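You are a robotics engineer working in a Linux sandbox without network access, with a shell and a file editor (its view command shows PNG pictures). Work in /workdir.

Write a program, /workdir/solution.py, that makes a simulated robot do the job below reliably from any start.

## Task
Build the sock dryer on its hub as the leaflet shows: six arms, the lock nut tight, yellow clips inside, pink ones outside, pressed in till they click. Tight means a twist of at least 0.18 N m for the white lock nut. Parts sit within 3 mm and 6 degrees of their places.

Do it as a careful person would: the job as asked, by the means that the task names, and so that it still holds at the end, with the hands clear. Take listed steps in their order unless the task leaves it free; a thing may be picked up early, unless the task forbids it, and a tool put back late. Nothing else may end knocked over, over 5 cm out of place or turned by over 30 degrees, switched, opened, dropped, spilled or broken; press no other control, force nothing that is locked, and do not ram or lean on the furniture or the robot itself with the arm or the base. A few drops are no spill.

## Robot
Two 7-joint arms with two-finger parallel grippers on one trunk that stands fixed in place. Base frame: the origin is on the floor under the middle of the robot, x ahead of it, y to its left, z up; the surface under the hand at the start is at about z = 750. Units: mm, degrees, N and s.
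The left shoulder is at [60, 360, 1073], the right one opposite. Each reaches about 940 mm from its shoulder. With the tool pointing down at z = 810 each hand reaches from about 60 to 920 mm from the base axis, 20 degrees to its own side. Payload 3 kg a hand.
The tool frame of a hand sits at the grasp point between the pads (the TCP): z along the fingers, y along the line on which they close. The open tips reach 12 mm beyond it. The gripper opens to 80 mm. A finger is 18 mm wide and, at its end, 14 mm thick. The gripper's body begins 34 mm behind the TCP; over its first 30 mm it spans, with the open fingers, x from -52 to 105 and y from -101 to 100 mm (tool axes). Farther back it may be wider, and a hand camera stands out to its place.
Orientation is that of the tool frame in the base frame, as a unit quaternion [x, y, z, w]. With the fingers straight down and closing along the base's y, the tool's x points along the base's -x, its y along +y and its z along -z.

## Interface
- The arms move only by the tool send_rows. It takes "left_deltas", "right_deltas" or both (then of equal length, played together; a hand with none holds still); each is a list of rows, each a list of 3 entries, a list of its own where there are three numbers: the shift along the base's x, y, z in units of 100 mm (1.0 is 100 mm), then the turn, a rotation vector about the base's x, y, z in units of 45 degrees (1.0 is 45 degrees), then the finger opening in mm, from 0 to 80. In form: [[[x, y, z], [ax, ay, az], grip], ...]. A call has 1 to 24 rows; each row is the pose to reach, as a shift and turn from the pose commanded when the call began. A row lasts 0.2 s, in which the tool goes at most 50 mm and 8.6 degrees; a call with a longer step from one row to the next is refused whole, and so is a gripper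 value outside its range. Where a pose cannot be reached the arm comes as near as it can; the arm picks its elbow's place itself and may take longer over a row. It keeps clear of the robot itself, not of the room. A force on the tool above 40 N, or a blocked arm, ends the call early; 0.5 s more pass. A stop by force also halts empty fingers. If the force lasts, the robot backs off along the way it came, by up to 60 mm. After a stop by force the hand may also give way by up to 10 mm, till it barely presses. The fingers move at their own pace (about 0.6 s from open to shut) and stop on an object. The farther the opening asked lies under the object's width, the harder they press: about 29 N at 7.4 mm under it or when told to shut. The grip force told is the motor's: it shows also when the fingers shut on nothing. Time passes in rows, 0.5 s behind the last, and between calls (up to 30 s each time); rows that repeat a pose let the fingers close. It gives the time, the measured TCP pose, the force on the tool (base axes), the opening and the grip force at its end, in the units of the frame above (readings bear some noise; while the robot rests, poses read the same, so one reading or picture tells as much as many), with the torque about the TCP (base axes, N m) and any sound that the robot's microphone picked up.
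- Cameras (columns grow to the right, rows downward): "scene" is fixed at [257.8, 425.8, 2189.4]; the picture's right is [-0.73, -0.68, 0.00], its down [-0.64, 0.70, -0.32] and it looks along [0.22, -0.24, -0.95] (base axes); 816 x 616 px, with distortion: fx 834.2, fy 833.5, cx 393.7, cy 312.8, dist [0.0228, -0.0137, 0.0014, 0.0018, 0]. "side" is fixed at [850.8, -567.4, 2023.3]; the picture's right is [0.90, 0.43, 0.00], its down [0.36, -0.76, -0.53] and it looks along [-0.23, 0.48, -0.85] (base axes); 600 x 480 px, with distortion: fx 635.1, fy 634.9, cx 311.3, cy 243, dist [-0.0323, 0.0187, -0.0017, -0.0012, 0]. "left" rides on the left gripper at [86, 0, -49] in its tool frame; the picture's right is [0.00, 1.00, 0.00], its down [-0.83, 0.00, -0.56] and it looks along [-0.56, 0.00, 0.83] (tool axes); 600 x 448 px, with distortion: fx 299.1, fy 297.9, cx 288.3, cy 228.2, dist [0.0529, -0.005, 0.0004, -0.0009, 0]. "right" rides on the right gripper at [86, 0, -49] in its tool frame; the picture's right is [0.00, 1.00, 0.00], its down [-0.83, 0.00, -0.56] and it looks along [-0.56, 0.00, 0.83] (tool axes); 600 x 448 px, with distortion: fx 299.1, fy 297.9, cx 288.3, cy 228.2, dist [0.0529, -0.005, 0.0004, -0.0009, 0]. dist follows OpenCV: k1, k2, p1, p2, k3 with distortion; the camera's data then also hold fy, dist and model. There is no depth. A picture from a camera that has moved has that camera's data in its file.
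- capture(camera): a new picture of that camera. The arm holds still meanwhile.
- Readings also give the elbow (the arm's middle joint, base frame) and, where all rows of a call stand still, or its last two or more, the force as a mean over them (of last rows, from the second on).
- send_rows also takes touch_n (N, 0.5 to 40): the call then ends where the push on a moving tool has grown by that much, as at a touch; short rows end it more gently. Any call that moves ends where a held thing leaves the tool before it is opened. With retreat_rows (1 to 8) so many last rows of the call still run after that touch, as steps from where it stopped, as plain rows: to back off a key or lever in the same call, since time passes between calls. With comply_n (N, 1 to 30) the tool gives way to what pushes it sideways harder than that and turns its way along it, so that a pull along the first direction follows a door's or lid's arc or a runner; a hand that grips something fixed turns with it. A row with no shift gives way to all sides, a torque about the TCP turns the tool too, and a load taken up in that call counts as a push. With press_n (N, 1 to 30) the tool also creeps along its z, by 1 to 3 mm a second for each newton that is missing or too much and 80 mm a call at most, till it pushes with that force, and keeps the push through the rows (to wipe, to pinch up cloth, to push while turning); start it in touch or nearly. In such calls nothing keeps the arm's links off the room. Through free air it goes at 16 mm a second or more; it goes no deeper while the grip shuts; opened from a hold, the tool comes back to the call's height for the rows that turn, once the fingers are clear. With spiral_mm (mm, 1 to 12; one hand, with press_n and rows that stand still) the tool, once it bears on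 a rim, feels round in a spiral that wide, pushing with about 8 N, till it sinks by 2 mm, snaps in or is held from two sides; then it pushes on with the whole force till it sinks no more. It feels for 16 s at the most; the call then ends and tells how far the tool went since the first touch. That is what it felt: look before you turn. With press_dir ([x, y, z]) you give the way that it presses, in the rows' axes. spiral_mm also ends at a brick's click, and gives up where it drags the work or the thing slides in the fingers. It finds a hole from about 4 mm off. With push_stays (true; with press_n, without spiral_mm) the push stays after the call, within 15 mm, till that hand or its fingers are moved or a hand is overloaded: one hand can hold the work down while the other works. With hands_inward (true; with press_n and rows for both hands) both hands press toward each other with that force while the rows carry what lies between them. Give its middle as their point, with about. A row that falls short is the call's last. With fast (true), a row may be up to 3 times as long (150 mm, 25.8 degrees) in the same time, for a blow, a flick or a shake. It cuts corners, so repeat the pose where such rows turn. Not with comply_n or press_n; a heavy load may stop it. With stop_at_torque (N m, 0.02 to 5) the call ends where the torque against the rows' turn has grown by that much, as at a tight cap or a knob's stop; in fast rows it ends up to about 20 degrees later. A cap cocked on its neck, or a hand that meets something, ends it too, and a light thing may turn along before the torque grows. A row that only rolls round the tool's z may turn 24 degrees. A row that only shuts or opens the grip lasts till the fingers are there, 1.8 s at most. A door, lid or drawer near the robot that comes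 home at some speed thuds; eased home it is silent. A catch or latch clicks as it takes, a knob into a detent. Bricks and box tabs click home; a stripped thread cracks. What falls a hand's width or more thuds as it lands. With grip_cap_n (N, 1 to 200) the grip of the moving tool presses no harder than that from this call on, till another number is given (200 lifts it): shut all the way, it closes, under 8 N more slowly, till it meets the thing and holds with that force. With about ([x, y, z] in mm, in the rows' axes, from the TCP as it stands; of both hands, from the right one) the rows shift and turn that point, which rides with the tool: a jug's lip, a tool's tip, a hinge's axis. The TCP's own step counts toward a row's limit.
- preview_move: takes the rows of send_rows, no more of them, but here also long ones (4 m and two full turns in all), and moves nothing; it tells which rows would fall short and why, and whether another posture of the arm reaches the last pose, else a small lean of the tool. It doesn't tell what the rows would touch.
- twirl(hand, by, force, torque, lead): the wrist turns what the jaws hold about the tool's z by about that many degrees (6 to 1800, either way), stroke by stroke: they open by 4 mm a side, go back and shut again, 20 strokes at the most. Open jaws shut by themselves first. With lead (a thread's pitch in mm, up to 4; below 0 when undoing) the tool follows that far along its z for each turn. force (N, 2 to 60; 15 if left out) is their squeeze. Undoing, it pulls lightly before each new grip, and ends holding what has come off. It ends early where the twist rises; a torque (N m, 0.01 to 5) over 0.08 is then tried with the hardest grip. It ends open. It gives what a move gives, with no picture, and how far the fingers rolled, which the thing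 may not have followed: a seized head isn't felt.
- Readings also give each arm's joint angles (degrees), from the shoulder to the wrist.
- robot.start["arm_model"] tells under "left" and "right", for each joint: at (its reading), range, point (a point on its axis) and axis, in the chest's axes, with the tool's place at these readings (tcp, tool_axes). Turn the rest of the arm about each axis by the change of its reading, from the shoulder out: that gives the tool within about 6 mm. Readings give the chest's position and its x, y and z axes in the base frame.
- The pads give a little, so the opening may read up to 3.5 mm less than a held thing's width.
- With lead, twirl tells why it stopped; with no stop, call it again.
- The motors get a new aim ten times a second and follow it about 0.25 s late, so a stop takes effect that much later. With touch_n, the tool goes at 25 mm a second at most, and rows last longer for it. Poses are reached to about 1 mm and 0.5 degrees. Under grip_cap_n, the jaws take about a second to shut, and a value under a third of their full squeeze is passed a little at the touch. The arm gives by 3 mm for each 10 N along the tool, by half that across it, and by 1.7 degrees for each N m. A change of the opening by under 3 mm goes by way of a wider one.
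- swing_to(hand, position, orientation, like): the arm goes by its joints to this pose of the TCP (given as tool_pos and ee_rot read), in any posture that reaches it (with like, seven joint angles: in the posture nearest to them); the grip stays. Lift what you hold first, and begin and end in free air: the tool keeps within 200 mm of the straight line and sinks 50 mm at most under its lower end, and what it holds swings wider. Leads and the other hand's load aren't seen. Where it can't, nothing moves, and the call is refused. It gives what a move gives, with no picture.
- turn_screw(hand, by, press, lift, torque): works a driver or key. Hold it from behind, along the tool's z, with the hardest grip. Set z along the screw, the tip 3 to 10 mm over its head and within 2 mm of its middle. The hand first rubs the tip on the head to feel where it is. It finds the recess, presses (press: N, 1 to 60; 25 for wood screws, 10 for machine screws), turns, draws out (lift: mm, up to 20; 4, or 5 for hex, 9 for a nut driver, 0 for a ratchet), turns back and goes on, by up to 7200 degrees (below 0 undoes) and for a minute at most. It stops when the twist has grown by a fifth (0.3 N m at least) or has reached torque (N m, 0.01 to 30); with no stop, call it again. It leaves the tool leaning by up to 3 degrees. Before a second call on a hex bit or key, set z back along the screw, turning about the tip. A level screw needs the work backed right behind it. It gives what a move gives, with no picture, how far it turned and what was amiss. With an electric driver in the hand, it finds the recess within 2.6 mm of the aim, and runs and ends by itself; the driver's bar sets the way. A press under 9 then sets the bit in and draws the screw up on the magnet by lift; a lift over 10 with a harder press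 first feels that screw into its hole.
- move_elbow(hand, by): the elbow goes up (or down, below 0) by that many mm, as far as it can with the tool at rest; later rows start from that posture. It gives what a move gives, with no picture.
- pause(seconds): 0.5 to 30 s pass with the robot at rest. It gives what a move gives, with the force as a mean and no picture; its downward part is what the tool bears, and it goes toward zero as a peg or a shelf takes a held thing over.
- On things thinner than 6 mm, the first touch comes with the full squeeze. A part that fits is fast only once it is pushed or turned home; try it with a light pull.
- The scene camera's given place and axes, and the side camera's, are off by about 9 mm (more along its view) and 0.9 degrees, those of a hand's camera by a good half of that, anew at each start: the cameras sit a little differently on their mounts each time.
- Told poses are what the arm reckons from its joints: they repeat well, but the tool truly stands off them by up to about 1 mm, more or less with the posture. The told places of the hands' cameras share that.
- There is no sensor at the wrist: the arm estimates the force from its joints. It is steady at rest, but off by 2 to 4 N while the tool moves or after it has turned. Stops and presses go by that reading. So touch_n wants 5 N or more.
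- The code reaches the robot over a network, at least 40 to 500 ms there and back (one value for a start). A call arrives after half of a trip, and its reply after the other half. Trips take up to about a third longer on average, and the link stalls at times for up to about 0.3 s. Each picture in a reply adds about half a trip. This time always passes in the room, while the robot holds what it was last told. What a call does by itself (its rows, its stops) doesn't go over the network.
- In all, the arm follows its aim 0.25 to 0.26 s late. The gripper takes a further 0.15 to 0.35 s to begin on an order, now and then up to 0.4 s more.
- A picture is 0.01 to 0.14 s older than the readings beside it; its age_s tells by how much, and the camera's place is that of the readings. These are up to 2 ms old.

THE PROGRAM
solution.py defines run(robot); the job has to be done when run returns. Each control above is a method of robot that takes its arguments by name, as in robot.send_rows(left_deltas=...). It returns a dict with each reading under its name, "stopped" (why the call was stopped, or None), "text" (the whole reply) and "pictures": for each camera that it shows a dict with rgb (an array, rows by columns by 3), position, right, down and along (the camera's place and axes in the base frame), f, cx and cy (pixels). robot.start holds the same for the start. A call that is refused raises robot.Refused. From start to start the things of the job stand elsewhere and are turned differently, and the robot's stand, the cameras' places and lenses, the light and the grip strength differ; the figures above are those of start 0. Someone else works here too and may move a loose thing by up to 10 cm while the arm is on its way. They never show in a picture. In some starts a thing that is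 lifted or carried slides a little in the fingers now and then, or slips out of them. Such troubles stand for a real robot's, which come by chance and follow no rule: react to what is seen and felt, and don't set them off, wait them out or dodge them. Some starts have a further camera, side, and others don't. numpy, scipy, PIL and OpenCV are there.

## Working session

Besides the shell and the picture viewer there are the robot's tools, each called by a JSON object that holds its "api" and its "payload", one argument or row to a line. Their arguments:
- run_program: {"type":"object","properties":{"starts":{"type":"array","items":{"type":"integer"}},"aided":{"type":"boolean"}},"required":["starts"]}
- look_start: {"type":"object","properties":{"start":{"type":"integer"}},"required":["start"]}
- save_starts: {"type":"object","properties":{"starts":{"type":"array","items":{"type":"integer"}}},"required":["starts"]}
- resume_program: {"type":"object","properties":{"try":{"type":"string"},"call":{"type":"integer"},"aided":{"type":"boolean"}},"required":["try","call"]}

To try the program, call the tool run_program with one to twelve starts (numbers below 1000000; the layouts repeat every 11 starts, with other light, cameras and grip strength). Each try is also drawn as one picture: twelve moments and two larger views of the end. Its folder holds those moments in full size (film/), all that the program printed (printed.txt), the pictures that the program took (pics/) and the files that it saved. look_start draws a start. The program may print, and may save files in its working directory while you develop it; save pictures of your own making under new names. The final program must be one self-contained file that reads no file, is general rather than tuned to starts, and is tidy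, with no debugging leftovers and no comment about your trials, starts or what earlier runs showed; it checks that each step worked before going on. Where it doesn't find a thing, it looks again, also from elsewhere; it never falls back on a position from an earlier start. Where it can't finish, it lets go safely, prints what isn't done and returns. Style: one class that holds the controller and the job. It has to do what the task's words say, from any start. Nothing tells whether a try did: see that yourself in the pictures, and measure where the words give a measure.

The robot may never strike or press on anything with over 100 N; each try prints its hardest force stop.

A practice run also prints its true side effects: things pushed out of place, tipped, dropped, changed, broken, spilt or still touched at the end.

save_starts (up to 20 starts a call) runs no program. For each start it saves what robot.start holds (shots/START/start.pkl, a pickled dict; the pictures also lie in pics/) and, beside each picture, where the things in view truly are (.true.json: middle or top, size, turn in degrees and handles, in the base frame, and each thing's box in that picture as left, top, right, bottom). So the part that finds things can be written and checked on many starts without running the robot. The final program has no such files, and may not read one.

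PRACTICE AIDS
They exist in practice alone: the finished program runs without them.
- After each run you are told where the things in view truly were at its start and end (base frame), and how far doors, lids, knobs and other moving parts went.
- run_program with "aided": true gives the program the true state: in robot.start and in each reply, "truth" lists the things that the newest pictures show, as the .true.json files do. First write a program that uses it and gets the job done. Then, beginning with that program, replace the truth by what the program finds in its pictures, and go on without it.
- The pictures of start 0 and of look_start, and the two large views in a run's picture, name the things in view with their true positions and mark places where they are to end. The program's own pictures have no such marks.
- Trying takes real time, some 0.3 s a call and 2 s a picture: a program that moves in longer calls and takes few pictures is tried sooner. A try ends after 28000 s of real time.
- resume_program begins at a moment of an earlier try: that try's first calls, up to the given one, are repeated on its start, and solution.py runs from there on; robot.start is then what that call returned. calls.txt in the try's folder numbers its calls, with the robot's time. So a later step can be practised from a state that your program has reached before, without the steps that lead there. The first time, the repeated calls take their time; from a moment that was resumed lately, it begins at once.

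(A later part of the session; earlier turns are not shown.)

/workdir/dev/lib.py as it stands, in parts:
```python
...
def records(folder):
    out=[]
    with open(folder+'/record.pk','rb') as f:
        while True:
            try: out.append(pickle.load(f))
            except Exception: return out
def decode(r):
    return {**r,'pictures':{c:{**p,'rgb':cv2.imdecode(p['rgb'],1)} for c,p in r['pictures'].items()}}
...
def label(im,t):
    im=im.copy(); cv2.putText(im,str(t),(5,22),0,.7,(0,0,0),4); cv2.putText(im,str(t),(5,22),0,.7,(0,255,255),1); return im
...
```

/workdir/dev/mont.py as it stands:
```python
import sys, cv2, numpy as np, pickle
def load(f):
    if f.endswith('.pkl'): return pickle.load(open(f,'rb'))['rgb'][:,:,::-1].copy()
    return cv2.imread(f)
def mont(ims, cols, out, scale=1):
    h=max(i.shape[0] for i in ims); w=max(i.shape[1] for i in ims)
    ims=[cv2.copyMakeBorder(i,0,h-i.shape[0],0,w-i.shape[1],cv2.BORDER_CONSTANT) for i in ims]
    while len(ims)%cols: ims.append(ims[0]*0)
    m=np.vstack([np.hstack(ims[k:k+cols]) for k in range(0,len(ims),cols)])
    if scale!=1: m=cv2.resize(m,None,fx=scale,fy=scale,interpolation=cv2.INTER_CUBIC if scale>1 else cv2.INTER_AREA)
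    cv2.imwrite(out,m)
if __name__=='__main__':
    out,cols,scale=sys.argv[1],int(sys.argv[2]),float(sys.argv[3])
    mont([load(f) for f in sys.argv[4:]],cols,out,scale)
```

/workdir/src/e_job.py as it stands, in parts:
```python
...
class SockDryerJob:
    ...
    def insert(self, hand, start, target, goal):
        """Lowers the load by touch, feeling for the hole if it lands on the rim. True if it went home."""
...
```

{"api": "run_program", "payload": {
  "starts": [80,81,82,83,84,85,86,87,88,89,90,91]
}}

```text
start 80: the program ran to its end; ended at 763 s after 316 calls; force stops 0; side effects: none; picture: runs/039_start80/film.png
truly, at the start (base frame, mm): teal dryer arm middle [706.0, 92.0, 758.0], turned -147.0 degrees; teal dryer arm middle [556.0, 161.0, 758.0], turned -176.0 degrees; teal dryer arm middle [552.0, 248.0, 758.0], turned -167.0 degrees; teal dryer arm middle [767.0, 188.0, 758.0], turned -168.0 degrees; teal dryer arm middle [602.0, 328.0, 758.0], turned -175.0 degrees; teal dryer arm middle [785.0, 308.0, 758.0], turned -34.0 degrees; yellow swivel clip middle [507.0, -249.0, 788.0], turned -14.0 degrees; yellow swivel clip middle [508.0, -294.0, 788.0], turned -3.0 degrees; yellow swivel clip middle [509.0, -339.0, 788.0], turned 8.0 degrees; yellow swivel clip middle [553.0, -248.0, 788.0], turned -11.0 degrees; yellow swivel clip middle [554.0, -293.0, 788.0], turned 0.0 degrees; yellow swivel clip middle [555.0, -338.0, 788.0], turned 11.0 degrees; pink swivel clip middle [654.0, -381.0, 788.0], turned -2.0 degrees; pink swivel clip middle [664.0, -425.0, 788.0], turned 9.0 degrees; pink swivel clip middle [674.0, -469.0, 788.0], turned 20.0 degrees; pink swivel clip middle [699.0, -371.0, 788.0], turned 1.0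 degrees
truly, at the end (base frame, mm): teal dryer arm middle [669.0, -185.0, 836.0], turned -90.0 degrees; teal dryer arm middle [742.0, -143.0, 836.0], turned -30.0 degrees; teal dryer arm middle [597.0, -58.0, 836.0], turned 150.0 degrees; teal dryer arm middle [596.0, -142.0, 836.0], turned -150.0 degrees; teal dryer arm middle [670.0, -17.0, 836.0], turned 90.0 degrees; teal dryer arm middle [742.0, -59.0, 836.0], turned 30.0 degrees; yellow swivel clip middle [743.0, -144.0, 867.0], turned -31.0 degrees; yellow swivel clip middle [743.0, -59.0, 867.0], turned 29.0 degrees; yellow swivel clip middle [670.0, -16.0, 867.0], turned 90.0 degrees; yellow swivel clip middle [596.0, -58.0, 867.0], turned -30.0 degrees; yellow swivel clip middle [596.0, -143.0, 867.0], turned 30.0 degrees; yellow swivel clip middle [669.0, -186.0, 867.0], turned 90.0 degrees; pink swivel clip middle [551.0, -32.0, 867.0], turned -30.0 degrees; pink swivel clip middle [551.0, -168.0, 867.0], turned 30.0 degrees; pink swivel clip middle [669.0, -238.0, 867.0], turned 90.0 degrees; pink swivel clip middle [788.0, -33.0, 867.0], turned 30.0 degrees
The sock dryer is built.
wall 1192 cpu 75

start 81: the program ran to its end; ended at 881 s after 339 calls; force stops 0; side effects: none; picture: runs/039_start81/film.png
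truly, at the start (base frame, mm): teal dryer arm middle [521.0, 190.0, 758.0], turned 88.0 degrees; teal dryer arm middle [698.0, 386.0, 758.0], turned -163.0 degrees; teal dryer arm middle [541.0, 327.0, 758.0], turned -43.0 degrees; teal dryer arm middle [718.0, 236.0, 758.0], turned 37.0 degrees; teal dryer arm middle [540.0, 437.0, 758.0], turned 13.0 degrees; teal dryer arm middle [833.0, 381.0, 758.0], turned 106.0 degrees; yellow swivel clip middle [542.0, -185.0, 788.0], turned 0.0 degrees; yellow swivel clip middle [554.0, -228.0, 788.0], turned 11.0 degrees; yellow swivel clip middle [565.0, -272.0, 788.0], turned 22.0 degrees; yellow swivel clip middle [587.0, -173.0, 788.0], turned 3.0 degrees; yellow swivel clip middle [598.0, -217.0, 788.0], turned 14.0 degrees; yellow swivel clip middle [610.0, -260.0, 788.0], turned 25.0 degrees; pink swivel clip middle [670.0, -155.0, 788.0], turned -11.0 degrees; pink swivel clip middle [673.0, -200.0, 788.0], turned 0.0 degrees; pink swivel clip middle [676.0, -245.0, 788.0], turned 11.0 degrees; pink swivel clip middle [716.0, -152.0, 788.0], turned -8.0 degrees
truly, at the end (base frame, mm): teal dryer arm middle [597.0, 9.0, 836.0], turned -151.0 degrees; teal dryer arm middle [598.0, 93.0, 836.0], turned 149.0 degrees; teal dryer arm middle [670.0, -34.0, 836.0], turned -90.0 degrees; teal dryer arm middle [671.0, 134.0, 836.0], turned 89.0 degrees; teal dryer arm middle [743.0, 8.0, 836.0], turned -30.0 degrees; teal dryer arm middle [743.0, 92.0, 836.0], turned 29.0 degrees; yellow swivel clip middle [743.0, 8.0, 867.0], turned -29.0 degrees; yellow swivel clip middle [596.0, 9.0, 867.0], turned 30.0 degrees; yellow swivel clip middle [671.0, 135.0, 867.0], turned 90.0 degrees; yellow swivel clip middle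 [744.0, 92.0, 867.0], turned 30.0 degrees; yellow swivel clip middle [597.0, 93.0, 867.0], turned -30.0 degrees; yellow swivel clip middle [670.0, -35.0, 867.0], turned 91.0 degrees; pink swivel clip middle [789.0, 118.0, 867.0], turned 29.0 degrees; pink swivel clip middle [671.0, 187.0, 867.0], turned 89.0 degrees; pink swivel clip middle [671.0, -87.0, 867.0], turned 91.0 degrees; pink swivel clip middle [788.0, -18.0, 867.0], turned -30.0 degrees
The sock dryer is built.
wall 1293 cpu 88

start 82: the program ran to its end; ended at 976 s after 391 calls; force stops 0; side effects: none; picture: runs/039_start82/film.png
truly, at the start (base frame, mm): teal dryer arm middle [552.0, 143.0, 758.0], turned -78.0 degrees; teal dryer arm middle [586.0, 303.0, 758.0], turned -8.0 degrees; teal dryer arm middle [547.0, 253.0, 758.0], turned 5.0 degrees; teal dryer arm middle [472.0, 150.0, 758.0], turned -107.0 degrees; teal dryer arm middle [747.0, 119.0, 758.0], turned 150.0 degrees; teal dryer arm middle [779.0, 239.0, 758.0], turned 94.0 degrees; yellow swivel clip middle [469.0, -286.0, 788.0], turned -5.0 degrees; yellow swivel clip middle [477.0, -330.0, 788.0], turned 6.0 degrees; yellow swivel clip middle [485.0, -375.0, 788.0], turned 17.0 degrees; yellow swivel clip middle [515.0, -278.0, 788.0], turned -2.0 degrees; yellow swivel clip middle [522.0, -323.0, 788.0], turned 9.0 degrees; yellow swivel clip middle [530.0, -367.0, 788.0], turned 20.0 degrees; pink swivel clip middle [608.0, -315.0, 788.0], turned 8.0 degrees; pink swivel clip middle [625.0, -356.0, 788.0], turned 19.0 degrees; pink swivel clip middle [642.0, -398.0, 788.0], turned 30.0 degrees; pink swivel clip middle [650.0, -297.0, 788.0], turned 11.0 degrees
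truly, at the end (base frame, mm): teal dryer arm middle [693.0, -141.0, 836.0], turned -29.0 degrees; teal dryer arm middle [620.0, -184.0, 836.0], turned -90.0 degrees; teal dryer arm middle [693.0, -57.0, 836.0], turned 31.0 degrees; teal dryer arm middle [548.0, -143.0, 836.0], turned -150.0 degrees; teal dryer arm middle [547.0, -59.0, 836.0], turned 151.0 degrees; teal dryer arm middle [620.0, -16.0, 836.0], turned 90.0 degrees; yellow swivel clip middle [547.0, -58.0, 867.0], turned -29.0 degrees; yellow swivel clip middle [694.0, -57.0, 867.0], turned 31.0 degrees; yellow swivel clip middle [620.0, -15.0, 867.0], turned 90.0 degrees; yellow swivel clip middle [694.0, -142.0, 867.0], turned -28.0 degrees; yellow swivel clip middle [547.0, -143.0, 867.0], turned 30.0 degrees; yellow swivel clip middle [620.0, -185.0, 867.0], turned 91.0 degrees; pink swivel clip middle [739.0, -167.0, 867.0], turned -28.0 degrees; pink swivel clip middle [502.0, -170.0, 867.0], turned 30.0 degrees; pink swivel clip middle [620.0, -237.0, 867.0], turned 90.0 degrees; pink swivel clip middle [739.0, -30.0, 867.0], turned 31.0 degrees
The sock dryer is built.
wall 1449 cpu 108

start 83: the program ran to its end; ended at 890 s after 319 calls; force stops 0; side effects: none; picture: runs/039_start83/film.png
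truly, at the start (base frame, mm): teal dryer arm middle [583.0, 310.0, 758.0], turned -20.0 degrees; teal dryer arm middle [425.0, 388.0, 758.0], turned 175.0 degrees; teal dryer arm middle [722.0, 124.0, 758.0], turned 36.0 degrees; teal dryer arm middle [483.0, 153.0, 758.0], turned -67.0 degrees; teal dryer arm middle [728.0, 239.0, 758.0], turned 25.0 degrees; teal dryer arm middle [392.0, 152.0, 758.0], turned 111.0 degrees; yellow swivel clip middle [416.0, -311.0, 788.0], turned -26.0 degrees; yellow swivel clip middle [408.0, -355.0, 788.0], turned -15.0 degrees; yellow swivel clip middle [399.0, -399.0, 788.0], turned -4.0 degrees; yellow swivel clip middle [461.0, -320.0, 788.0], turned -23.0 degrees; yellow swivel clip middle [453.0, -364.0, 788.0], turned -12.0 degrees; yellow swivel clip middle [444.0, -408.0, 788.0], turned -1.0 degrees; pink swivel clip middle [638.0, -314.0, 788.0], turned 0.0 degrees; pink swivel clip middle [650.0, -357.0, 788.0], turned 11.0 degrees; pink swivel clip middle [662.0, -401.0, 788.0], turned 22.0 degrees; pink swivel clip middle [683.0, -302.0, 788.0], turned 3.0 degrees
truly, at the end (base frame, mm): teal dryer arm middle [570.0, -134.0, 836.0], turned -90.0 degrees; teal dryer arm middle [498.0, -7.0, 836.0], turned 150.0 degrees; teal dryer arm middle [643.0, -8.0, 836.0], turned 30.0 degrees; teal dryer arm middle [497.0, -91.0, 836.0], turned -151.0 degrees; teal dryer arm middle [643.0, -93.0, 836.0], turned -31.0 degrees; teal dryer arm middle [571.0, 34.0, 836.0], turned 90.0 degrees; yellow swivel clip middle [644.0, -93.0, 867.0], turned -31.0 degrees; yellow swivel clip middle [496.0, -91.0, 867.0], turned 30.0 degrees; yellow swivel clip middle [571.0, 35.0, 867.0], turned 90.0 degrees; yellow swivel clip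 middle [497.0, -7.0, 867.0], turned -30.0 degrees; yellow swivel clip middle [644.0, -8.0, 867.0], turned 30.0 degrees; yellow swivel clip middle [570.0, -135.0, 867.0], turned 90.0 degrees; pink swivel clip middle [452.0, 19.0, 867.0], turned -30.0 degrees; pink swivel clip middle [689.0, 18.0, 867.0], turned 30.0 degrees; pink swivel clip middle [688.0, -120.0, 867.0], turned 150.0 degrees; pink swivel clip middle [451.0, -117.0, 867.0], turned 30.0 degrees
The sock dryer is built.
wall 1312 cpu 79

start 84: the program ran to its end; ended at 1787 s after 774 calls; force stops 1, the hardest at 40 N; side effects: none; picture: runs/039_start84/film.png
truly, at the start (base frame, mm): teal dryer arm middle [226.0, 202.0, 758.0], turned 129.0 degrees; teal dryer arm middle [371.0, 269.0, 758.0], turned -73.0 degrees; teal dryer arm middle [326.0, 410.0, 758.0], turned 45.0 degrees; teal dryer arm middle [576.0, 295.0, 758.0], turned 9.0 degrees; teal dryer arm middle [580.0, 147.0, 758.0], turned -85.0 degrees; teal dryer arm middle [569.0, 375.0, 758.0], turned 7.0 degrees; yellow swivel clip middle [291.0, -217.0, 788.0], turned -5.0 degrees; yellow swivel clip middle [299.0, -262.0, 788.0], turned 6.0 degrees; yellow swivel clip middle [306.0, -306.0, 788.0], turned 17.0 degrees; yellow swivel clip middle [337.0, -210.0, 788.0], turned -2.0 degrees; yellow swivel clip middle [344.0, -254.0, 788.0], turned 9.0 degrees; yellow swivel clip middle [352.0, -299.0, 788.0], turned 20.0 degrees; pink swivel clip middle [461.0, -166.0, 788.0], turned -22.0 degrees; pink swivel clip middle [456.0, -211.0, 788.0], turned -11.0 degrees; pink swivel clip middle [450.0, -255.0, 788.0], turned 0.0 degrees; pink swivel clip middle [507.0, -171.0, 788.0], turned -19.0 degrees
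truly, at the end (base frame, mm): teal dryer arm middle [229.0, 82.0, 758.0], turned -94.0 degrees; teal dryer arm middle [419.0, -34.0, 836.0], turned -90.0 degrees; teal dryer arm middle [420.0, 134.0, 836.0], turned 90.0 degrees; teal dryer arm middle [493.0, 92.0, 836.0], turned 30.0 degrees; teal dryer arm middle [347.0, 8.0, 836.0], turned -150.0 degrees; teal dryer arm middle [492.0, 7.0, 836.0], turned -31.0 degrees; yellow swivel clip middle [347.0, 8.0, 867.0], turned 30.0 degrees; yellow swivel clip middle [493.0, 6.0, 867.0], turned -32.0 degrees; yellow swivel clip middle [419.0, -35.0, 867.0], turned 90.0 degrees; yellow swivel clip middle [493.0, 92.0, 867.0], turned 30.0 degrees; yellow swivel clip middle [420.0, 135.0, 867.0], turned 90.0 degrees; yellow swivel clip middle [571.0, 379.0, 756.0], turned 153.0 degrees; pink swivel clip middle [461.0, -166.0, 788.0], turned -22.0 degrees; pink swivel clip middle [456.0, -211.0, 788.0], turned -11.0 degrees; pink swivel clip middle [450.0, -255.0, 788.0], turned 0.0 degrees; pink swivel clip middle [507.0, -171.0, 788.0], turned -19.0 degrees
Not done: 1 x yellow clip not mounted; 6 x pink clip not mounted.
wall 2507 cpu 339

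start 85: the program ran to its end; ended at 980 s after 360 calls; force stops 0; side effects: none; picture: runs/039_start85/film.png
truly, at the start (base frame, mm): teal dryer arm middle [518.0, 188.0, 758.0], turned -95.0 degrees; teal dryer arm middle [594.0, 60.0, 758.0], turned -99.0 degrees; teal dryer arm middle [537.0, -84.0, 758.0], turned -99.0 degrees; teal dryer arm middle [697.0, 117.0, 758.0], turned -52.0 degrees; teal dryer arm middle [689.0, 286.0, 758.0], turned 21.0 degrees; teal dryer arm middle [812.0, 208.0, 758.0], turned 96.0 degrees; yellow swivel clip middle [557.0, -357.0, 788.0], turned 20.0 degrees; yellow swivel clip middle [582.0, -394.0, 788.0], turned 31.0 degrees; yellow swivel clip middle [608.0, -431.0, 788.0], turned 42.0 degrees; yellow swivel clip middle [595.0, -331.0, 788.0], turned 23.0 degrees; yellow swivel clip middle [620.0, -368.0, 788.0], turned 34.0 degrees; yellow swivel clip middle [646.0, -405.0, 788.0], turned 45.0 degrees; pink swivel clip middle [762.0, -309.0, 788.0], turned 0.0 degrees; pink swivel clip middle [774.0, -352.0, 788.0], turned 11.0 degrees; pink swivel clip middle [785.0, -396.0, 788.0], turned 22.0 degrees; pink swivel clip middle [807.0, -297.0, 788.0], turned 3.0 degrees
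truly, at the end (base frame, mm): teal dryer arm middle [720.0, -183.0, 836.0], turned -90.0 degrees; teal dryer arm middle [793.0, -142.0, 836.0], turned -31.0 degrees; teal dryer arm middle [793.0, -58.0, 836.0], turned 30.0 degrees; teal dryer arm middle [647.0, -141.0, 836.0], turned -150.0 degrees; teal dryer arm middle [648.0, -57.0, 836.0], turned 150.0 degrees; teal dryer arm middle [721.0, -15.0, 836.0], turned 90.0 degrees; yellow swivel clip middle [793.0, -143.0, 867.0], turned -31.0 degrees; yellow swivel clip middle [647.0, -57.0, 867.0], turned -31.0 degrees; yellow swivel clip middle [794.0, -58.0, 867.0], turned 30.0 degrees; yellow swivel clip middle [647.0, -141.0, 867.0], turned 28.0 degrees; yellow swivel clip middle [720.0, -184.0, 867.0], turned 89.0 degrees; yellow swivel clip middle [721.0, -14.0, 867.0], turned 89.0 degrees; pink swivel clip middle [602.0, -31.0, 867.0], turned -30.0 degrees; pink swivel clip middle [838.0, -169.0, 867.0], turned 149.0 degrees; pink swivel clip middle [721.0, 38.0, 867.0], turned 90.0 degrees; pink swivel clip middle [602.0, -167.0, 867.0], turned 29.0 degrees
The sock dryer is built.
wall 1477 cpu 101

start 86: the program ran to its end; ended at 766 s after 312 calls; force stops 0; side effects: none; picture: runs/039_start86/film.png
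truly, at the start (base frame, mm): teal dryer arm middle [588.0, 174.0, 758.0], turned -105.0 degrees; teal dryer arm middle [439.0, -106.0, 758.0], turned -106.0 degrees; teal dryer arm middle [478.0, 201.0, 758.0], turned -126.0 degrees; teal dryer arm middle [819.0, 361.0, 758.0], turned -121.0 degrees; teal dryer arm middle [764.0, 155.0, 758.0], turned -86.0 degrees; teal dryer arm middle [567.0, 345.0, 758.0], turned 158.0 degrees; yellow swivel clip middle [474.0, -228.0, 788.0], turned -10.0 degrees; yellow swivel clip middle [478.0, -273.0, 788.0], turned 1.0 degrees; yellow swivel clip middle [482.0, -317.0, 788.0], turned 12.0 degrees; yellow swivel clip middle [520.0, -224.0, 788.0], turned -7.0 degrees; yellow swivel clip middle [524.0, -268.0, 788.0], turned 4.0 degrees; yellow swivel clip middle [528.0, -313.0, 788.0], turned 15.0 degrees; pink swivel clip middle [674.0, -300.0, 788.0], turned 5.0 degrees; pink swivel clip middle [689.0, -343.0, 788.0], turned 16.0 degrees; pink swivel clip middle [705.0, -385.0, 788.0], turned 27.0 degrees; pink swivel clip middle [717.0, -285.0, 788.0], turned 8.0 degrees
truly, at the end (base frame, mm): teal dryer arm middle [693.0, -92.0, 836.0], turned -30.0 degrees; teal dryer arm middle [693.0, -8.0, 836.0], turned 30.0 degrees; teal dryer arm middle [547.0, -8.0, 836.0], turned 150.0 degrees; teal dryer arm middle [547.0, -92.0, 836.0], turned -150.0 degrees; teal dryer arm middle [621.0, -134.0, 836.0], turned -89.0 degrees; teal dryer arm middle [620.0, 34.0, 836.0], turned 91.0 degrees; yellow swivel clip middle [694.0, -92.0, 867.0], turned -30.0 degrees; yellow swivel clip middle [694.0, -8.0, 867.0], turned 30.0 degrees; yellow swivel clip middle [621.0, -135.0, 867.0], turned 91.0 degrees; yellow swivel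 clip middle [546.0, -7.0, 867.0], turned -30.0 degrees; yellow swivel clip middle [546.0, -92.0, 867.0], turned 31.0 degrees; yellow swivel clip middle [620.0, 35.0, 867.0], turned 91.0 degrees; pink swivel clip middle [501.0, 18.0, 867.0], turned -29.0 degrees; pink swivel clip middle [619.0, 87.0, 867.0], turned 90.0 degrees; pink swivel clip middle [739.0, -118.0, 867.0], turned 150.0 degrees; pink swivel clip middle [502.0, -119.0, 867.0], turned 30.0 degrees
The sock dryer is built.
wall 1201 cpu 89

start 87: the program ran to its end; ended at 845 s after 354 calls; force stops 0; side effects: none; picture: runs/039_start87/film.png
truly, at the start (base frame, mm): teal dryer arm middle [618.0, 187.0, 758.0], turned -177.0 degrees; teal dryer arm middle [907.0, 218.0, 758.0], turned 12.0 degrees; teal dryer arm middle [558.0, 292.0, 758.0], turned -54.0 degrees; teal dryer arm middle [776.0, 160.0, 758.0], turned -176.0 degrees; teal dryer arm middle [703.0, 245.0, 758.0], turned -3.0 degrees; teal dryer arm middle [774.0, 337.0, 758.0], turned 60.0 degrees; yellow swivel clip middle [536.0, -197.0, 788.0], turned -20.0 degrees; yellow swivel clip middle [532.0, -242.0, 788.0], turned -9.0 degrees; yellow swivel clip middle [528.0, -287.0, 788.0], turned 2.0 degrees; yellow swivel clip middle [582.0, -201.0, 788.0], turned -17.0 degrees; yellow swivel clip middle [578.0, -246.0, 788.0], turned -6.0 degrees; yellow swivel clip middle [574.0, -291.0, 788.0], turned 5.0 degrees; pink swivel clip middle [793.0, -293.0, 788.0], turned -28.0 degrees; pink swivel clip middle [782.0, -336.0, 788.0], turned -17.0 degrees; pink swivel clip middle [772.0, -380.0, 788.0], turned -6.0 degrees; pink swivel clip middle [838.0, -303.0, 788.0], turned -25.0 degrees
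truly, at the end (base frame, mm): teal dryer arm middle [743.0, -91.0, 836.0], turned -29.0 degrees; teal dryer arm middle [669.0, 34.0, 836.0], turned 91.0 degrees; teal dryer arm middle [598.0, -93.0, 836.0], turned -150.0 degrees; teal dryer arm middle [597.0, -9.0, 836.0], turned 150.0 degrees; teal dryer arm middle [671.0, -135.0, 836.0], turned -90.0 degrees; teal dryer arm middle [742.0, -7.0, 836.0], turned 31.0 degrees; yellow swivel clip middle [744.0, -92.0, 867.0], turned -29.0 degrees; yellow swivel clip middle [596.0, -8.0, 867.0], turned -31.0 degrees; yellow swivel clip middle [597.0, -93.0, 867.0], turned 30.0 degrees; yellow swivel clip middle [671.0, -135.0, 867.0], turned -90.0 degrees; yellow swivel clip middle [669.0, 35.0, 867.0], turned 90.0 degrees; yellow swivel clip middle [743.0, -7.0, 867.0], turned 31.0 degrees; pink swivel clip middle [788.0, 20.0, 867.0], turned 31.0 degrees; pink swivel clip middle [668.0, 87.0, 867.0], turned 91.0 degrees; pink swivel clip middle [789.0, -117.0, 867.0], turned 150.0 degrees; pink swivel clip middle [552.0, -119.0, 867.0], turned 30.0 degrees
The sock dryer is built.
wall 1329 cpu 84

start 88: the program ran to its end; ended at 1088 s after 392 calls; force stops 0; side effects: none; picture: runs/039_start88/film.png
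truly, at the start (base frame, mm): teal dryer arm middle [839.0, 180.0, 758.0], turned -88.0 degrees; teal dryer arm middle [680.0, 341.0, 758.0], turned -8.0 degrees; teal dryer arm middle [598.0, 502.0, 758.0], turned -49.0 degrees; teal dryer arm middle [816.0, 316.0, 758.0], turned -136.0 degrees; teal dryer arm middle [499.0, 416.0, 758.0], turned -69.0 degrees; teal dryer arm middle [829.0, 517.0, 758.0], turned 6.0 degrees; yellow swivel clip middle [546.0, -173.0, 788.0], turned -22.0 degrees; yellow swivel clip middle [540.0, -218.0, 788.0], turned -11.0 degrees; yellow swivel clip middle [535.0, -262.0, 788.0], turned 0.0 degrees; yellow swivel clip middle [591.0, -179.0, 788.0], turned -19.0 degrees; yellow swivel clip middle [586.0, -223.0, 788.0], turned -8.0 degrees; yellow swivel clip middle [580.0, -268.0, 788.0], turned 3.0 degrees; pink swivel clip middle [733.0, -62.0, 788.0], turned -21.0 degrees; pink swivel clip middle [729.0, -107.0, 788.0], turned -10.0 degrees; pink swivel clip middle [724.0, -151.0, 788.0], turned 1.0 degrees; pink swivel clip middle [779.0, -67.0, 788.0], turned -18.0 degrees
truly, at the end (base frame, mm): teal dryer arm middle [670.0, 184.0, 836.0], turned 90.0 degrees; teal dryer arm middle [743.0, 58.0, 836.0], turned -30.0 degrees; teal dryer arm middle [670.0, 16.0, 836.0], turned -89.0 degrees; teal dryer arm middle [597.0, 142.0, 836.0], turned 151.0 degrees; teal dryer arm middle [597.0, 58.0, 836.0], turned -150.0 degrees; teal dryer arm middle [743.0, 142.0, 836.0], turned 30.0 degrees; yellow swivel clip middle [743.0, 58.0, 867.0], turned -29.0 degrees; yellow swivel clip middle [743.0, 142.0, 867.0], turned 30.0 degrees; yellow swivel clip middle [670.0, 15.0, 867.0], turned 91.0 degrees; yellow swivel clip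 middle [670.0, 185.0, 867.0], turned 90.0 degrees; yellow swivel clip middle [596.0, 142.0, 867.0], turned -30.0 degrees; yellow swivel clip middle [596.0, 57.0, 867.0], turned 30.0 degrees; pink swivel clip middle [671.0, -37.0, 867.0], turned -90.0 degrees; pink swivel clip middle [669.0, 237.0, 867.0], turned -89.0 degrees; pink swivel clip middle [788.0, 168.0, 867.0], turned 31.0 degrees; pink swivel clip middle [551.0, 168.0, 867.0], turned -29.0 degrees
The sock dryer is built.
wall 1575 cpu 118

start 89: the program ran to its end; ended at 794 s after 304 calls; force stops 0; side effects: none; picture: runs/039_start89/film.png
truly, at the start (base frame, mm): teal dryer arm middle [369.0, 258.0, 758.0], turned -160.0 degrees; teal dryer arm middle [422.0, 348.0, 758.0], turned 20.0 degrees; teal dryer arm middle [411.0, 448.0, 758.0], turned 150.0 degrees; teal dryer arm middle [515.0, 320.0, 758.0], turned 92.0 degrees; teal dryer arm middle [655.0, 272.0, 758.0], turned 9.0 degrees; teal dryer arm middle [643.0, 393.0, 758.0], turned 43.0 degrees; yellow swivel clip middle [373.0, -143.0, 788.0], turned 2.0 degrees; yellow swivel clip middle [387.0, -186.0, 788.0], turned 13.0 degrees; yellow swivel clip middle [400.0, -229.0, 788.0], turned 24.0 degrees; yellow swivel clip middle [417.0, -129.0, 788.0], turned 5.0 degrees; yellow swivel clip middle [431.0, -172.0, 788.0], turned 16.0 degrees; yellow swivel clip middle [444.0, -215.0, 788.0], turned 27.0 degrees; pink swivel clip middle [549.0, -216.0, 788.0], turned -3.0 degrees; pink swivel clip middle [558.0, -260.0, 788.0], turned 8.0 degrees; pink swivel clip middle [567.0, -304.0, 788.0], turned 19.0 degrees; pink swivel clip middle [594.0, -207.0, 788.0], turned 0.0 degrees
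truly, at the end (base frame, mm): teal dryer arm middle [447.0, 8.0, 836.0], turned -150.0 degrees; teal dryer arm middle [592.0, 7.0, 836.0], turned -30.0 degrees; teal dryer arm middle [448.0, 93.0, 836.0], turned 149.0 degrees; teal dryer arm middle [522.0, 134.0, 836.0], turned 89.0 degrees; teal dryer arm middle [519.0, -34.0, 836.0], turned -91.0 degrees; teal dryer arm middle [593.0, 91.0, 836.0], turned 30.0 degrees; yellow swivel clip middle [593.0, 6.0, 867.0], turned -31.0 degrees; yellow swivel clip middle [594.0, 92.0, 867.0], turned 30.0 degrees; yellow swivel clip middle [519.0, -35.0, 867.0], turned 89.0 degrees; yellow swivel clip middle [447.0, 93.0, 867.0], turned -31.0 degrees; yellow swivel clip middle [446.0, 8.0, 867.0], turned 30.0 degrees; yellow swivel clip middle [522.0, 135.0, 867.0], turned 89.0 degrees; pink swivel clip middle [401.0, -18.0, 867.0], turned 30.0 degrees; pink swivel clip middle [403.0, 120.0, 867.0], turned 149.0 degrees; pink swivel clip middle [518.0, -87.0, 867.0], turned 89.0 degrees; pink swivel clip middle [639.0, 118.0, 867.0], turned 30.0 degrees
The sock dryer is built.
wall 1149 cpu 61

start 90: the program ran to its end; ended at 813 s after 308 calls; force stops 0; side effects: none; picture: runs/039_start90/film.png
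truly, at the start (base frame, mm): teal dryer arm middle [553.0, 189.0, 758.0], turned 20.0 degrees; teal dryer arm middle [709.0, 163.0, 758.0], turned -169.0 degrees; teal dryer arm middle [607.0, 328.0, 758.0], turned 25.0 degrees; teal dryer arm middle [838.0, 85.0, 758.0], turned -25.0 degrees; teal dryer arm middle [870.0, 232.0, 758.0], turned -56.0 degrees; teal dryer arm middle [778.0, 358.0, 758.0], turned 88.0 degrees; yellow swivel clip middle [523.0, -291.0, 788.0], turned -1.0 degrees; yellow swivel clip middle [533.0, -334.0, 788.0], turned 10.0 degrees; yellow swivel clip middle [544.0, -378.0, 788.0], turned 21.0 degrees; yellow swivel clip middle [567.0, -280.0, 788.0], turned 2.0 degrees; yellow swivel clip middle [578.0, -323.0, 788.0], turned 13.0 degrees; yellow swivel clip middle [589.0, -367.0, 788.0], turned 24.0 degrees; pink swivel clip middle [678.0, -270.0, 788.0], turned -24.0 degrees; pink swivel clip middle [672.0, -314.0, 788.0], turned -13.0 degrees; pink swivel clip middle [665.0, -359.0, 788.0], turned -2.0 degrees; pink swivel clip middle [724.0, -277.0, 788.0], turned -21.0 degrees
truly, at the end (base frame, mm): teal dryer arm middle [743.0, -8.0, 836.0], turned 30.0 degrees; teal dryer arm middle [596.0, -92.0, 836.0], turned -150.0 degrees; teal dryer arm middle [669.0, -134.0, 836.0], turned -91.0 degrees; teal dryer arm middle [597.0, -8.0, 836.0], turned 150.0 degrees; teal dryer arm middle [742.0, -93.0, 836.0], turned -31.0 degrees; teal dryer arm middle [669.0, 34.0, 836.0], turned 90.0 degrees; yellow swivel clip middle [743.0, -93.0, 867.0], turned -31.0 degrees; yellow swivel clip middle [596.0, -93.0, 867.0], turned 30.0 degrees; yellow swivel clip middle [669.0, 35.0, 867.0], turned 90.0 degrees; yellow swivel clip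 middle [596.0, -8.0, 867.0], turned -30.0 degrees; yellow swivel clip middle [743.0, -7.0, 867.0], turned 30.0 degrees; yellow swivel clip middle [669.0, -135.0, 867.0], turned 89.0 degrees; pink swivel clip middle [551.0, 18.0, 867.0], turned -30.0 degrees; pink swivel clip middle [551.0, -119.0, 867.0], turned 31.0 degrees; pink swivel clip middle [788.0, -120.0, 867.0], turned 149.0 degrees; pink swivel clip middle [788.0, 19.0, 867.0], turned 31.0 degrees
The sock dryer is built.
wall 1184 cpu 92

start 91: the program ran to its end; ended at 944 s after 359 calls; force stops 0; side effects: none; picture: runs/039_start91/film.png
truly, at the start (base frame, mm): teal dryer arm middle [706.0, 92.0, 758.0], turned -147.0 degrees; teal dryer arm middle [556.0, 161.0, 758.0], turned -176.0 degrees; teal dryer arm middle [552.0, 248.0, 758.0], turned -167.0 degrees; teal dryer arm middle [767.0, 188.0, 758.0], turned -168.0 degrees; teal dryer arm middle [601.0, 328.0, 758.0], turned -175.0 degrees; teal dryer arm middle [785.0, 308.0, 758.0], turned -34.0 degrees; yellow swivel clip middle [508.0, -249.0, 788.0], turned -14.0 degrees; yellow swivel clip middle [508.0, -294.0, 788.0], turned -3.0 degrees; yellow swivel clip middle [509.0, -339.0, 788.0], turned 8.0 degrees; yellow swivel clip middle [554.0, -248.0, 788.0], turned -11.0 degrees; yellow swivel clip middle [554.0, -293.0, 788.0], turned 0.0 degrees; yellow swivel clip middle [555.0, -338.0, 788.0], turned 11.0 degrees; pink swivel clip middle [654.0, -381.0, 788.0], turned -2.0 degrees; pink swivel clip middle [664.0, -425.0, 788.0], turned 9.0 degrees; pink swivel clip middle [674.0, -469.0, 788.0], turned 20.0 degrees; pink swivel clip middle [699.0, -371.0, 788.0], turned 1.0 degrees
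truly, at the end (base frame, mm): teal dryer arm middle [669.0, -184.0, 836.0], turned -90.0 degrees; teal dryer arm middle [742.0, -143.0, 836.0], turned -31.0 degrees; teal dryer arm middle [597.0, -57.0, 836.0], turned 150.0 degrees; teal dryer arm middle [596.0, -141.0, 836.0], turned -151.0 degrees; teal dryer arm middle [671.0, -16.0, 836.0], turned 90.0 degrees; teal dryer arm middle [743.0, -58.0, 836.0], turned 30.0 degrees; yellow swivel clip middle [743.0, -143.0, 867.0], turned -29.0 degrees; yellow swivel clip middle [744.0, -58.0, 867.0], turned 29.0 degrees; yellow swivel clip middle [671.0, -15.0, 867.0], turned 90.0 degrees; yellow swivel clip middle [597.0, -56.0, 867.0], turned -31.0 degrees; yellow swivel clip middle [596.0, -141.0, 867.0], turned 30.0 degrees; yellow swivel clip middle [669.0, -185.0, 867.0], turned 90.0 degrees; pink swivel clip middle [552.0, -30.0, 867.0], turned -31.0 degrees; pink swivel clip middle [671.0, 37.0, 867.0], turned 90.0 degrees; pink swivel clip middle [787.0, -169.0, 867.0], turned 150.0 degrees; pink swivel clip middle [789.0, -32.0, 867.0], turned 29.0 degrees
The sock dryer is built.
wall 1410 cpu 86
```

```bash
cd /workdir && grep -v "seen yellow\|elbow" runs/039_start84/log.txt | head -150 | cut -c1-170
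```

```text
[12 28s] calibrated right 4 [ 85.96  -0.05 -49.27 -26.78 -26.84  87.08] [ 1.03 -0.12 -0.86] [-4.66  0.04  5.38 -0.61  0.09  0.05] [419.96  50.54 828.17   0.     0.    29.
[14 32s]    found yellow clip [ 291. -217.  766.    0.   -0.   -1.] d 311
[14 32s]    found yellow clip [ 336. -209.  766.    0.    0.    1.] d 326
[14 32s]    found yellow clip [ 343. -254.  766.   -0.    0.    8.] d 329
[14 32s]    found yellow clip [ 298. -262.  766.   -0.   -0.    3.] d 314
[14 32s]    found yellow clip [ 306. -306.  766.   -0.   -0.   15.] d 325
[14 32s]    found yellow clip [ 351. -298.  766.   -0.   -0.   17.] d 339
[14 32s]    found pink clip [ 450. -255.  766.   -0.   -0.   -3.] d 385
[14 32s]    found pink clip [ 456. -209.  766.    0.   -0.    1.] d 388
[14 32s]    found pink clip [ 461. -166.  766.    0.   -0.  -19.] d 396
[14 32s]    found pink clip [ 506. -171.  766.    0.   -0.  -18.] d 425
[16 37s]    found lock nut [ 675. -230.  750.   -0.   -0.   -3.] d 393
[16 37s]    found pink clip [ 501. -216.  766.    0.    0.  167.] d 282
[16 37s]    found pink clip [ 496. -260.  766.   -0.    0.    3.] d 287
[26 64s] calibrated left 4 [ 85.88   0.09 -48.89 -26.76 -26.79  87.12] [-0.4   0.68 -0.34] [-1.77 -2.26  4.78 -0.21 -0.02 -0.71] [420.33  49.9  827.97   0.     0.    30.0
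[30 74s]    found arm [327. 411. 750.   0.  -0.  45.] d 318
[30 74s]    found arm [372. 269. 750.   0.   0. -73.] d 334
[30 74s]    found arm [227. 204. 750.   0.   0. 130.] d 435
[32 78s]    found arm [570. 375. 750.  -0.  -0.   7.] d 307
[32 78s]    found arm [577. 296. 750.  -0.  -0.   9.] d 334
[32 78s]    found arm [580. 147. 750.  -0.   0. -85.] d 425
[32 78s] jig [419.96  50.54 828.     0.     0.    29.97] leaflet [670.87  62.65 750.     0.    -0.     1.33]
[32 78s] PICK arm left [327. 411. 750.   0.  -0.  45.] site (-24, 0, 11.7) [0. 1. 0.] lean 24 twist 0 cost 17
[35 89s]   hover [ 0.15  0.16  0.07 -0.02 -0.    0.04] d 137.77 known True
[36 93s]   grip 13.2 32.1 [-0.4 -0.2  1.4] [-0.48  0.18  0.76 -0.36  0.3  -0.18]
[37 94s]   to seat [421. 136.] cost 27
[39 99s]   load [-0.57  0.27 -0.36  0.03  3.37 -0.05] score 0.8 merit 0.79 0.83
[39 99s]   hub [-0.04 -0.17  0.17] score 0.84 view 0.93
[41 100s]   load [ 0.16  0.02 -0.27 -0.06  0.28 -0.04] score 0.79 merit 0.78 0.82
[41 100s]   hub [-0.22 -0.52  0.16] score 0.75 view 0.93
    [42] send_rows: stopped in row 12 (left hand): the force on the tool changed by as much as was asked | 
[42 104s]   insert [ 0.57 -0.47 -0.11] F [-2.4 -0.1 -1.9] 
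[45 107s]   seen arm [-0.15 -2.05  0.   -1.12] score 0.87 view 0.73 col 0.96
[45 107s] PICK arm left [227. 204. 750.   0.   0. 130.] site (26, 0, 11.7) [0. 1. 0.] lean 34 twist 0 cost 63
[47 114s]   hover [-0.19 -1.3  -0.13 -0.1  -0.    0.15] d 135.99 known True
[48 118s]   grip 13.2 32.3 [-0.4  0.8  0.5] [-0.39  0.25 -0.32  0.17 -0.13  0.02]
[49 120s]   to seat [347.  93.] cost 63
[51 122s]   load [8.75 0.08 0.17 0.02 2.15 0.07] score 0.27 merit -0.36 0.05
[51 122s]   hub [-0.22 -0.52 -0.84] score 0.0 view 0.0
[53 124s]   load [ 7.9   0.18 -3.91 -0.09  1.86  0.12] score 0.16 merit -0.37 -0.2
[53 124s]   hub [-0.22 -0.52 -0.84] score 0.0 view 0.0
[54 127s]   insert [ 0.64 -0.64 -1.54] F [ 1.3 -0.8 -1. ] 
[57 130s]   seen arm [ 0.18 -1.37  0.   -1.41] score 0.2 view 0.75 col 0.7
[57 130s] PICK arm left [570. 375. 750.  -0.  -0.   7.] site (-24, 0, 11.7) [0. 1. 0.] lean 0 twist 0 cost 0
[59 134s]   hover [-0.3  -0.13 -0.   -0.   -0.   -0.01] d 140.72 known True
[60 138s]   grip 13.2 32.3 [-0.2 -0.4 -0.7] [ 0.17 -0.05  0.47  0.23  0.02  0.22]
[61 140s]   to seat [493.   7.] cost 0
[63 143s]   load [-0.56  0.14 -0.28  0.03 -0.64 -0.15] score 0.57 merit 0.57 0.61
[63 143s]   hub [-0.02 -0.77 -0.87] score 0.7 view 0.78
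[65 145s]   load [-0.04  0.04  0.03 -0.05 -0.   -0.04] score 0.71 merit 0.71 0.75
[65 145s]   hub [-0.39 -0.91 -0.86] score 0.53 view 0.72
[66 148s]   insert [-0.22 -0.39 -0.11] F [-0.2  2.1 10.3] 
[69 151s]   seen arm [-0.82 -0.9   0.   -1.09] score 0.83 view 1.0 col 0.95
[69 151s] PICK arm left [577. 296. 750.  -0.  -0.   9.] site (-24, 0, 11.7) [0. 1. 0.] lean 0 twist 0 cost 0
[71 155s]   hover [ 0.53 -0.31  0.   -0.   -0.   -0.25] d 140.97 known True
[72 158s]   grip 13.2 31.9 [-0.9 -0.3  0.8] [-0.17 -0.2   0.27 -0.    0.    0.27]
[73 160s]   to seat [495.  90.] cost 1
[75 163s]   load [-0.37  0.17  0.    0.   -0.58 -0.18] score 0.63 merit 0.63 0.67
[75 163s]   hub [-0.04 -0.42 -0.82] score 0.73 view 0.67
[77 164s]   load [-0.08  0.02  0.02  0.04 -0.05 -0.07] score 0.73 merit 0.73 0.77
[77 164s]   hub [-0.05 -0.73 -0.79] score 0.64 view 0.6
[78 168s]   insert [-0.21 -0.28 -0.28] F [0.7 2.9 2.1] 
    [79] send_rows: stopped in row 2 (left hand): the force on the tool passed its limit at 40 N (the readings are from after the stop) | 
[81 171s]   seen arm [-0.72 -1.46  0.   -1.14] score 0.82 view 1.0 col 0.95
[81 171s] PICK arm left [372. 269. 750.   0.   0. -73.] site (-24, 0, 11.7) [0. 1. 0.] lean 12 twist 0 cost 27
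[83 177s]   hover [-0.65 -0.43 -0.14  0.    0.   -0.01] d 139.38 known True
[84 180s]   grip 13.2 32.2 [-1.4  1.4  0.2] [-0.05  0.05  0.37  0.02 -0.17 -0.08]
[85 182s]   to seat [418. -35.] cost 27
[87 186s]   load [-0.09  0.26 -0.86  0.04  0.9  -0.  ] score 0.84 merit 0.76 0.84
[87 186s]   hub [-0.3  -0.26 -0.98] score 0.74 view 0.71
[89 187s]   load [-0.02  0.01  0.12 -0.01  0.3  -0.07] score 0.82 merit 0.82 0.82
[89 187s]   hub [-0.24 -0.15 -0.95] score 0.74 view 0.68
[90 190s]   insert [-0.3  -0.38  0.23] F [-0.3 -1.1  7.4] 
[93 193s]   seen arm [ 0.3  -0.9   0.   -1.22] score 0.87 view 0.99 col 0.96
[93 193s] PICK arm left [580. 147. 750.  -0.   0. -85.] site (-24, 0, 11.7) [0. 1. 0.] lean 24 twist 45 cost 110
[95 204s]   hover [ 0.7   0.03  0.31  0.03  0.   -0.07] d 124.15 known True
[96 208s]   grip 13.2 32.2 [-0.4 -1.6 -0.5] [ 0.11 -0.05  0.26  0.04 -0.03 -0.05]
[98 213s]   to seat [345.  10.] cost 110
[100 216s]   load [-1.05  0.28 -0.1   0.04 -1.67 -0.09] score 0.73 merit 0.62 0.73
[100 216s]   hub [-0.24 -0.15 -1.95] score 0.0 view 0.0
[102 218s]   load [ 0.53  0.02 -0.58 -0.   -0.91  0.01] score 0.7 merit 0.7 0.74
[102 218s]   hub [-0.24 -0.15 -1.95] score 0.0 view 0.0
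[103 221s]   insert [ 0.33  0.04 -0.02] F [-3.5  1.6  8.1] 
[106 224s]   seen arm [-0.51 -0.57 -0.   -0.89] score 0.86 view 1.0 col 0.97
[108 226s]   hub [ 0.14 -0.12  0.37] score 0.73 view 0.51
[108 226s]   yaw -0.49
[108 226s]   seen arm [-0.42 -1.73  0.   -1.84] score 0.74 view 1.0 col 0.95
[108 226s]   seen arm [-0.44 -0.53  0.01 -0.78] score 0.79 view 0.94 col 0.94
[108 226s]   seen arm [ 0.89 -0.33  0.    0.52] score 0.16 view 0.95 col 0.51
[108 226s]   seen arm [-0.21 -1.04 -0.   -1.34] score 0.73 view 0.95 col 0.92
[108 226s]   seen arm [ 0.06 -1.86 -0.   -1.96] score 0.8 view 0.94 col 0.93
[108 226s]   seen arm [-0.35 -1.62  0.   -1.59] score 0.76 view 0.93 col 0.93
[108 226s] PICK lock nut right [ 675. -230.  750.   -0.   -0.   -3.] site (0, 0, 15) [-0.9  0.5  0. ] lean 0 twist 0 cost 29
[112 236s]   hover [ 0.08 -0.14  0.    0.    0.   -0.  ] d 125.4 known True
[113 240s]   grip 34.6 31.4 [ 0.9 -0.8 -1.3] [-0.24 -0.29 -0.13 -0.05  0.1   0.05]
[114 242s]   to seat [420.  51.] cost 29
[116 245s]   load [-0.54 -0.01  0.5   0.02  0.3   0.  ] score 0.69 merit 0.52 0.56
[116 245s]   hub [ 0.05 -0.45 -0.73] score 0.77 view 0.41
[118 246s]   load [ 0.04 -0.03 -0.08  0.    0.27 -0.  ] score 0.68 merit 0.36 0.4
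[118 246s]   hub [ 0.1  -0.25 -0.59] score 0.79 view 0.27
    [119] send_rows: stopped in row 13 (right hand): the force on the tool changed by as much as was asked | 
[119 250s]   insert [ 0.09  0.05 -1.27] F [-0.5  2.   2.8] 
    [120] twirl:  | fingers rolled: 720.0 | strokes: 6
[120 304s]   twirl [420.    49.3  873.23] 53.2 [0.  2.4 1.5] [ 22.8  18.9  25.1 128.6 -12.6  34.4 -31.9] 
[121 304s]   nut [-0.13  0.21 25.61  0.09 -0.04 -0.  ] score 0.67
    [123] twirl:  | fingers rolled: 720.0 | strokes: 6
[123 361s]   twirl [420.    50.   865.43] 54.0 [-0.1 -0.2 -1. ] [ 22.6  20.3  25.5 127.8 -15.7  34.8 -29.4] 
[124 361s]   nut [-0.23  0.05 20.59  0.05  0.15 -0.  ] score 0.62
    [126] twirl:  | fingers rolled: 720.0 | strokes: 6
[126 417s]   twirl [419.8   49.5  860.63] 53.2 [-1.7  0.   0.2] [ 22.9  20.6  25.1 128.7 -17.7  32.8 -27.8] 
[127 417s]   nut [-0.43 -0.05 15.77  0.07  0.16  0.  ] score 0.62
    [129] twirl: the twist at the wrist rose to the torque asked for | fingers rolled: 202.0 | strokes: 4
[129 450s]   twirl [419.8   50.3  860.43] 54.0 [ 0.9 -3.5  0.8] [ 26.1  20.5  22.  127.8 -13.4  34.   -9.5] 
[130 450s]   nut [-0.06  0.54 15.55 -0.13 -0.31 -0.  ] score 0.67
[133 453s]   hub [-0.05  0.1   1.27] score 0.84 view 0.28
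[133 453s]   yaw 0.96
[133 453s]   seen arm [-0.28  1.49 -0.    1.4 ] score 0.75 view 0.83 col 0.94
[133 453s]   seen arm [-0.17  1.76 -0.    1.44] score 0.77 view 0.86 col 0.95
[133 453s]   seen arm [ 0.88 -2.08  0.   -1.87] score 0.18 view 0.85 col 0.52
[133 453s]   seen arm [ 0.17  0.6  -0.    0.17] score 0.71 view 0.86 col 0.91
[133 453s]   seen arm [ 0.32  0.61 -0.    0.84] score 0.79 view 0.86 col 0.96
[133 453s]   seen arm [-0.46 -0.36 -0.   -0.31] score 0.7 view 0.84 col 0.91
[133 453s] STRAIGHTEN [347.  93.] [ 0.42  1.92 -0.01 -0.   -0.    2.  ]
[136 467s]   grip 13.2 32.5 [-0.2  0.3  0.4] [-0.08 -0.18 -0.05 -0.08  0.14  0.26]
[140 472s]   hub [0.4  0.14 1.57] score 0.76 view 0.22
[140 472s]   yaw 1.33
[140 472s]   seen arm [-0.25  1.25 -0.    1.11] score 0.79 view 0.83 col 0.94
[140 472s]   seen arm [-0.2   1.55 -0.    1.17] score 0.72 view 0.85 col 0.94
[140 472s]   seen arm [ 0.99 -0.2  -0.   -0.55] score 0.15 view 0.9 col 0.57
[140 472s]   seen arm [ 0.27  0.08 -0.   -0.02] score 0.7 view 0.85 col 0.92
[140 472s]   seen arm [ 0.43  0.03 -0.    0.64] score 0.72 view 0.84 col 0.91
[140 472s]   seen arm [-0.22 -0.73 -0.   -0.57] score 0.81 view 0.86 col 0.96
[140 472s] STRAIGHTEN [347.  93.] [ 0.26  2.58 -0.01 -0.   -0.    2.97]
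[142 478s]   grip 13.4 31.9 [-1.1 -1.   0.3] [ 0.51 -0.11  0.45  0.34  0.39 -0.08]
[146 483s]   hub [0.19 0.29 0.66] score 0.74 view 0.27
[146 483s]   yaw 1.3
[146 483s]   seen arm [-0.44  1.3  -0.    1.12] score 0.79 view 0.83 col 0.94
[146 483s]   seen arm [-0.37  1.64  0.    1.25] score 0.72 view 0.85 col 0.94
[146 483s]   seen arm [0.7  0.55 0.   0.43] score 0.14 view 0.9 col 0.55
[146 483s]   seen arm [ 0.13  0.09 -0.    0.02] score 0.68 view 0.85 col 0.91
[146 483s]   seen arm [ 0.23  0.04 -0.    0.61] score 0.7 view 0.83 col 0.91
[146 483s]   seen arm [-0.35 -0.74 -0.   -0.51] score 0.79 view 0.86 col 0.97
[146 483s] STRAIGHTEN [347.  93.] [ 0.67  3.17 -0.01 -0.   -0.    3.51]
[148 489s]   grip 13.4 31.8 [-0.6 -0.9  0.3] [-0.19 -0.63  0.35  0.03  0.11 -0.02]
[152 494s]   hub [0.32 0.4  0.72] score 0.73 view 0.28
[152 494s]   yaw 1.35
[152 494s]   seen arm [-0.47  1.14 -0.    1.13] score 0.81 view 0.83 col 0.94
[152 494s]   seen arm [-0.38  1.5   0.    1.11] score 0.74 view 0.85 col 0.95
[152 494s]   seen arm [0.38 1.73 0.   0.8 ] score 0.16 view 0.89 col 0.55
[152 494s]   seen arm [ 0.13  0.06 -0.   -0.06] score 0.69 view 0.85 col 0.9
```

```bash
cd /workdir && cat dev/pics.py; python3 - <<'E'
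import sys; sys.path.insert(0,'dev')
from lib import *
R=records('runs/039_start84')
ims=[]
for i in (47,51,53,57,108,133):
    p=list(decode(R[i][2])['pictures'].values())[0]['rgb']
    ims.append(label(p[:,:,::-1],i))
cv2.imwrite('v/a.png',np.vstack([np.hstack(ims[:3]),np.hstack(ims[3:])]))
E
```

```text
exec(open('/workdir/dev/lib.py').read())
R=records(sys.argv[1]); a,b=int(sys.argv[2]),int(sys.argv[3]); cols=int(sys.argv[4]); sc=float(sys.argv[5])
ims=[label(cv2.resize(p['rgb'][:,:,::-1],(600,448)),f'{i} {c}') for i,(n,k,r) in enumerate(R) if a<=i<=b and n=='capture' for c,p in decode(r)['pictures'].items()]
mont(ims,cols,'v/a.png',sc)
```

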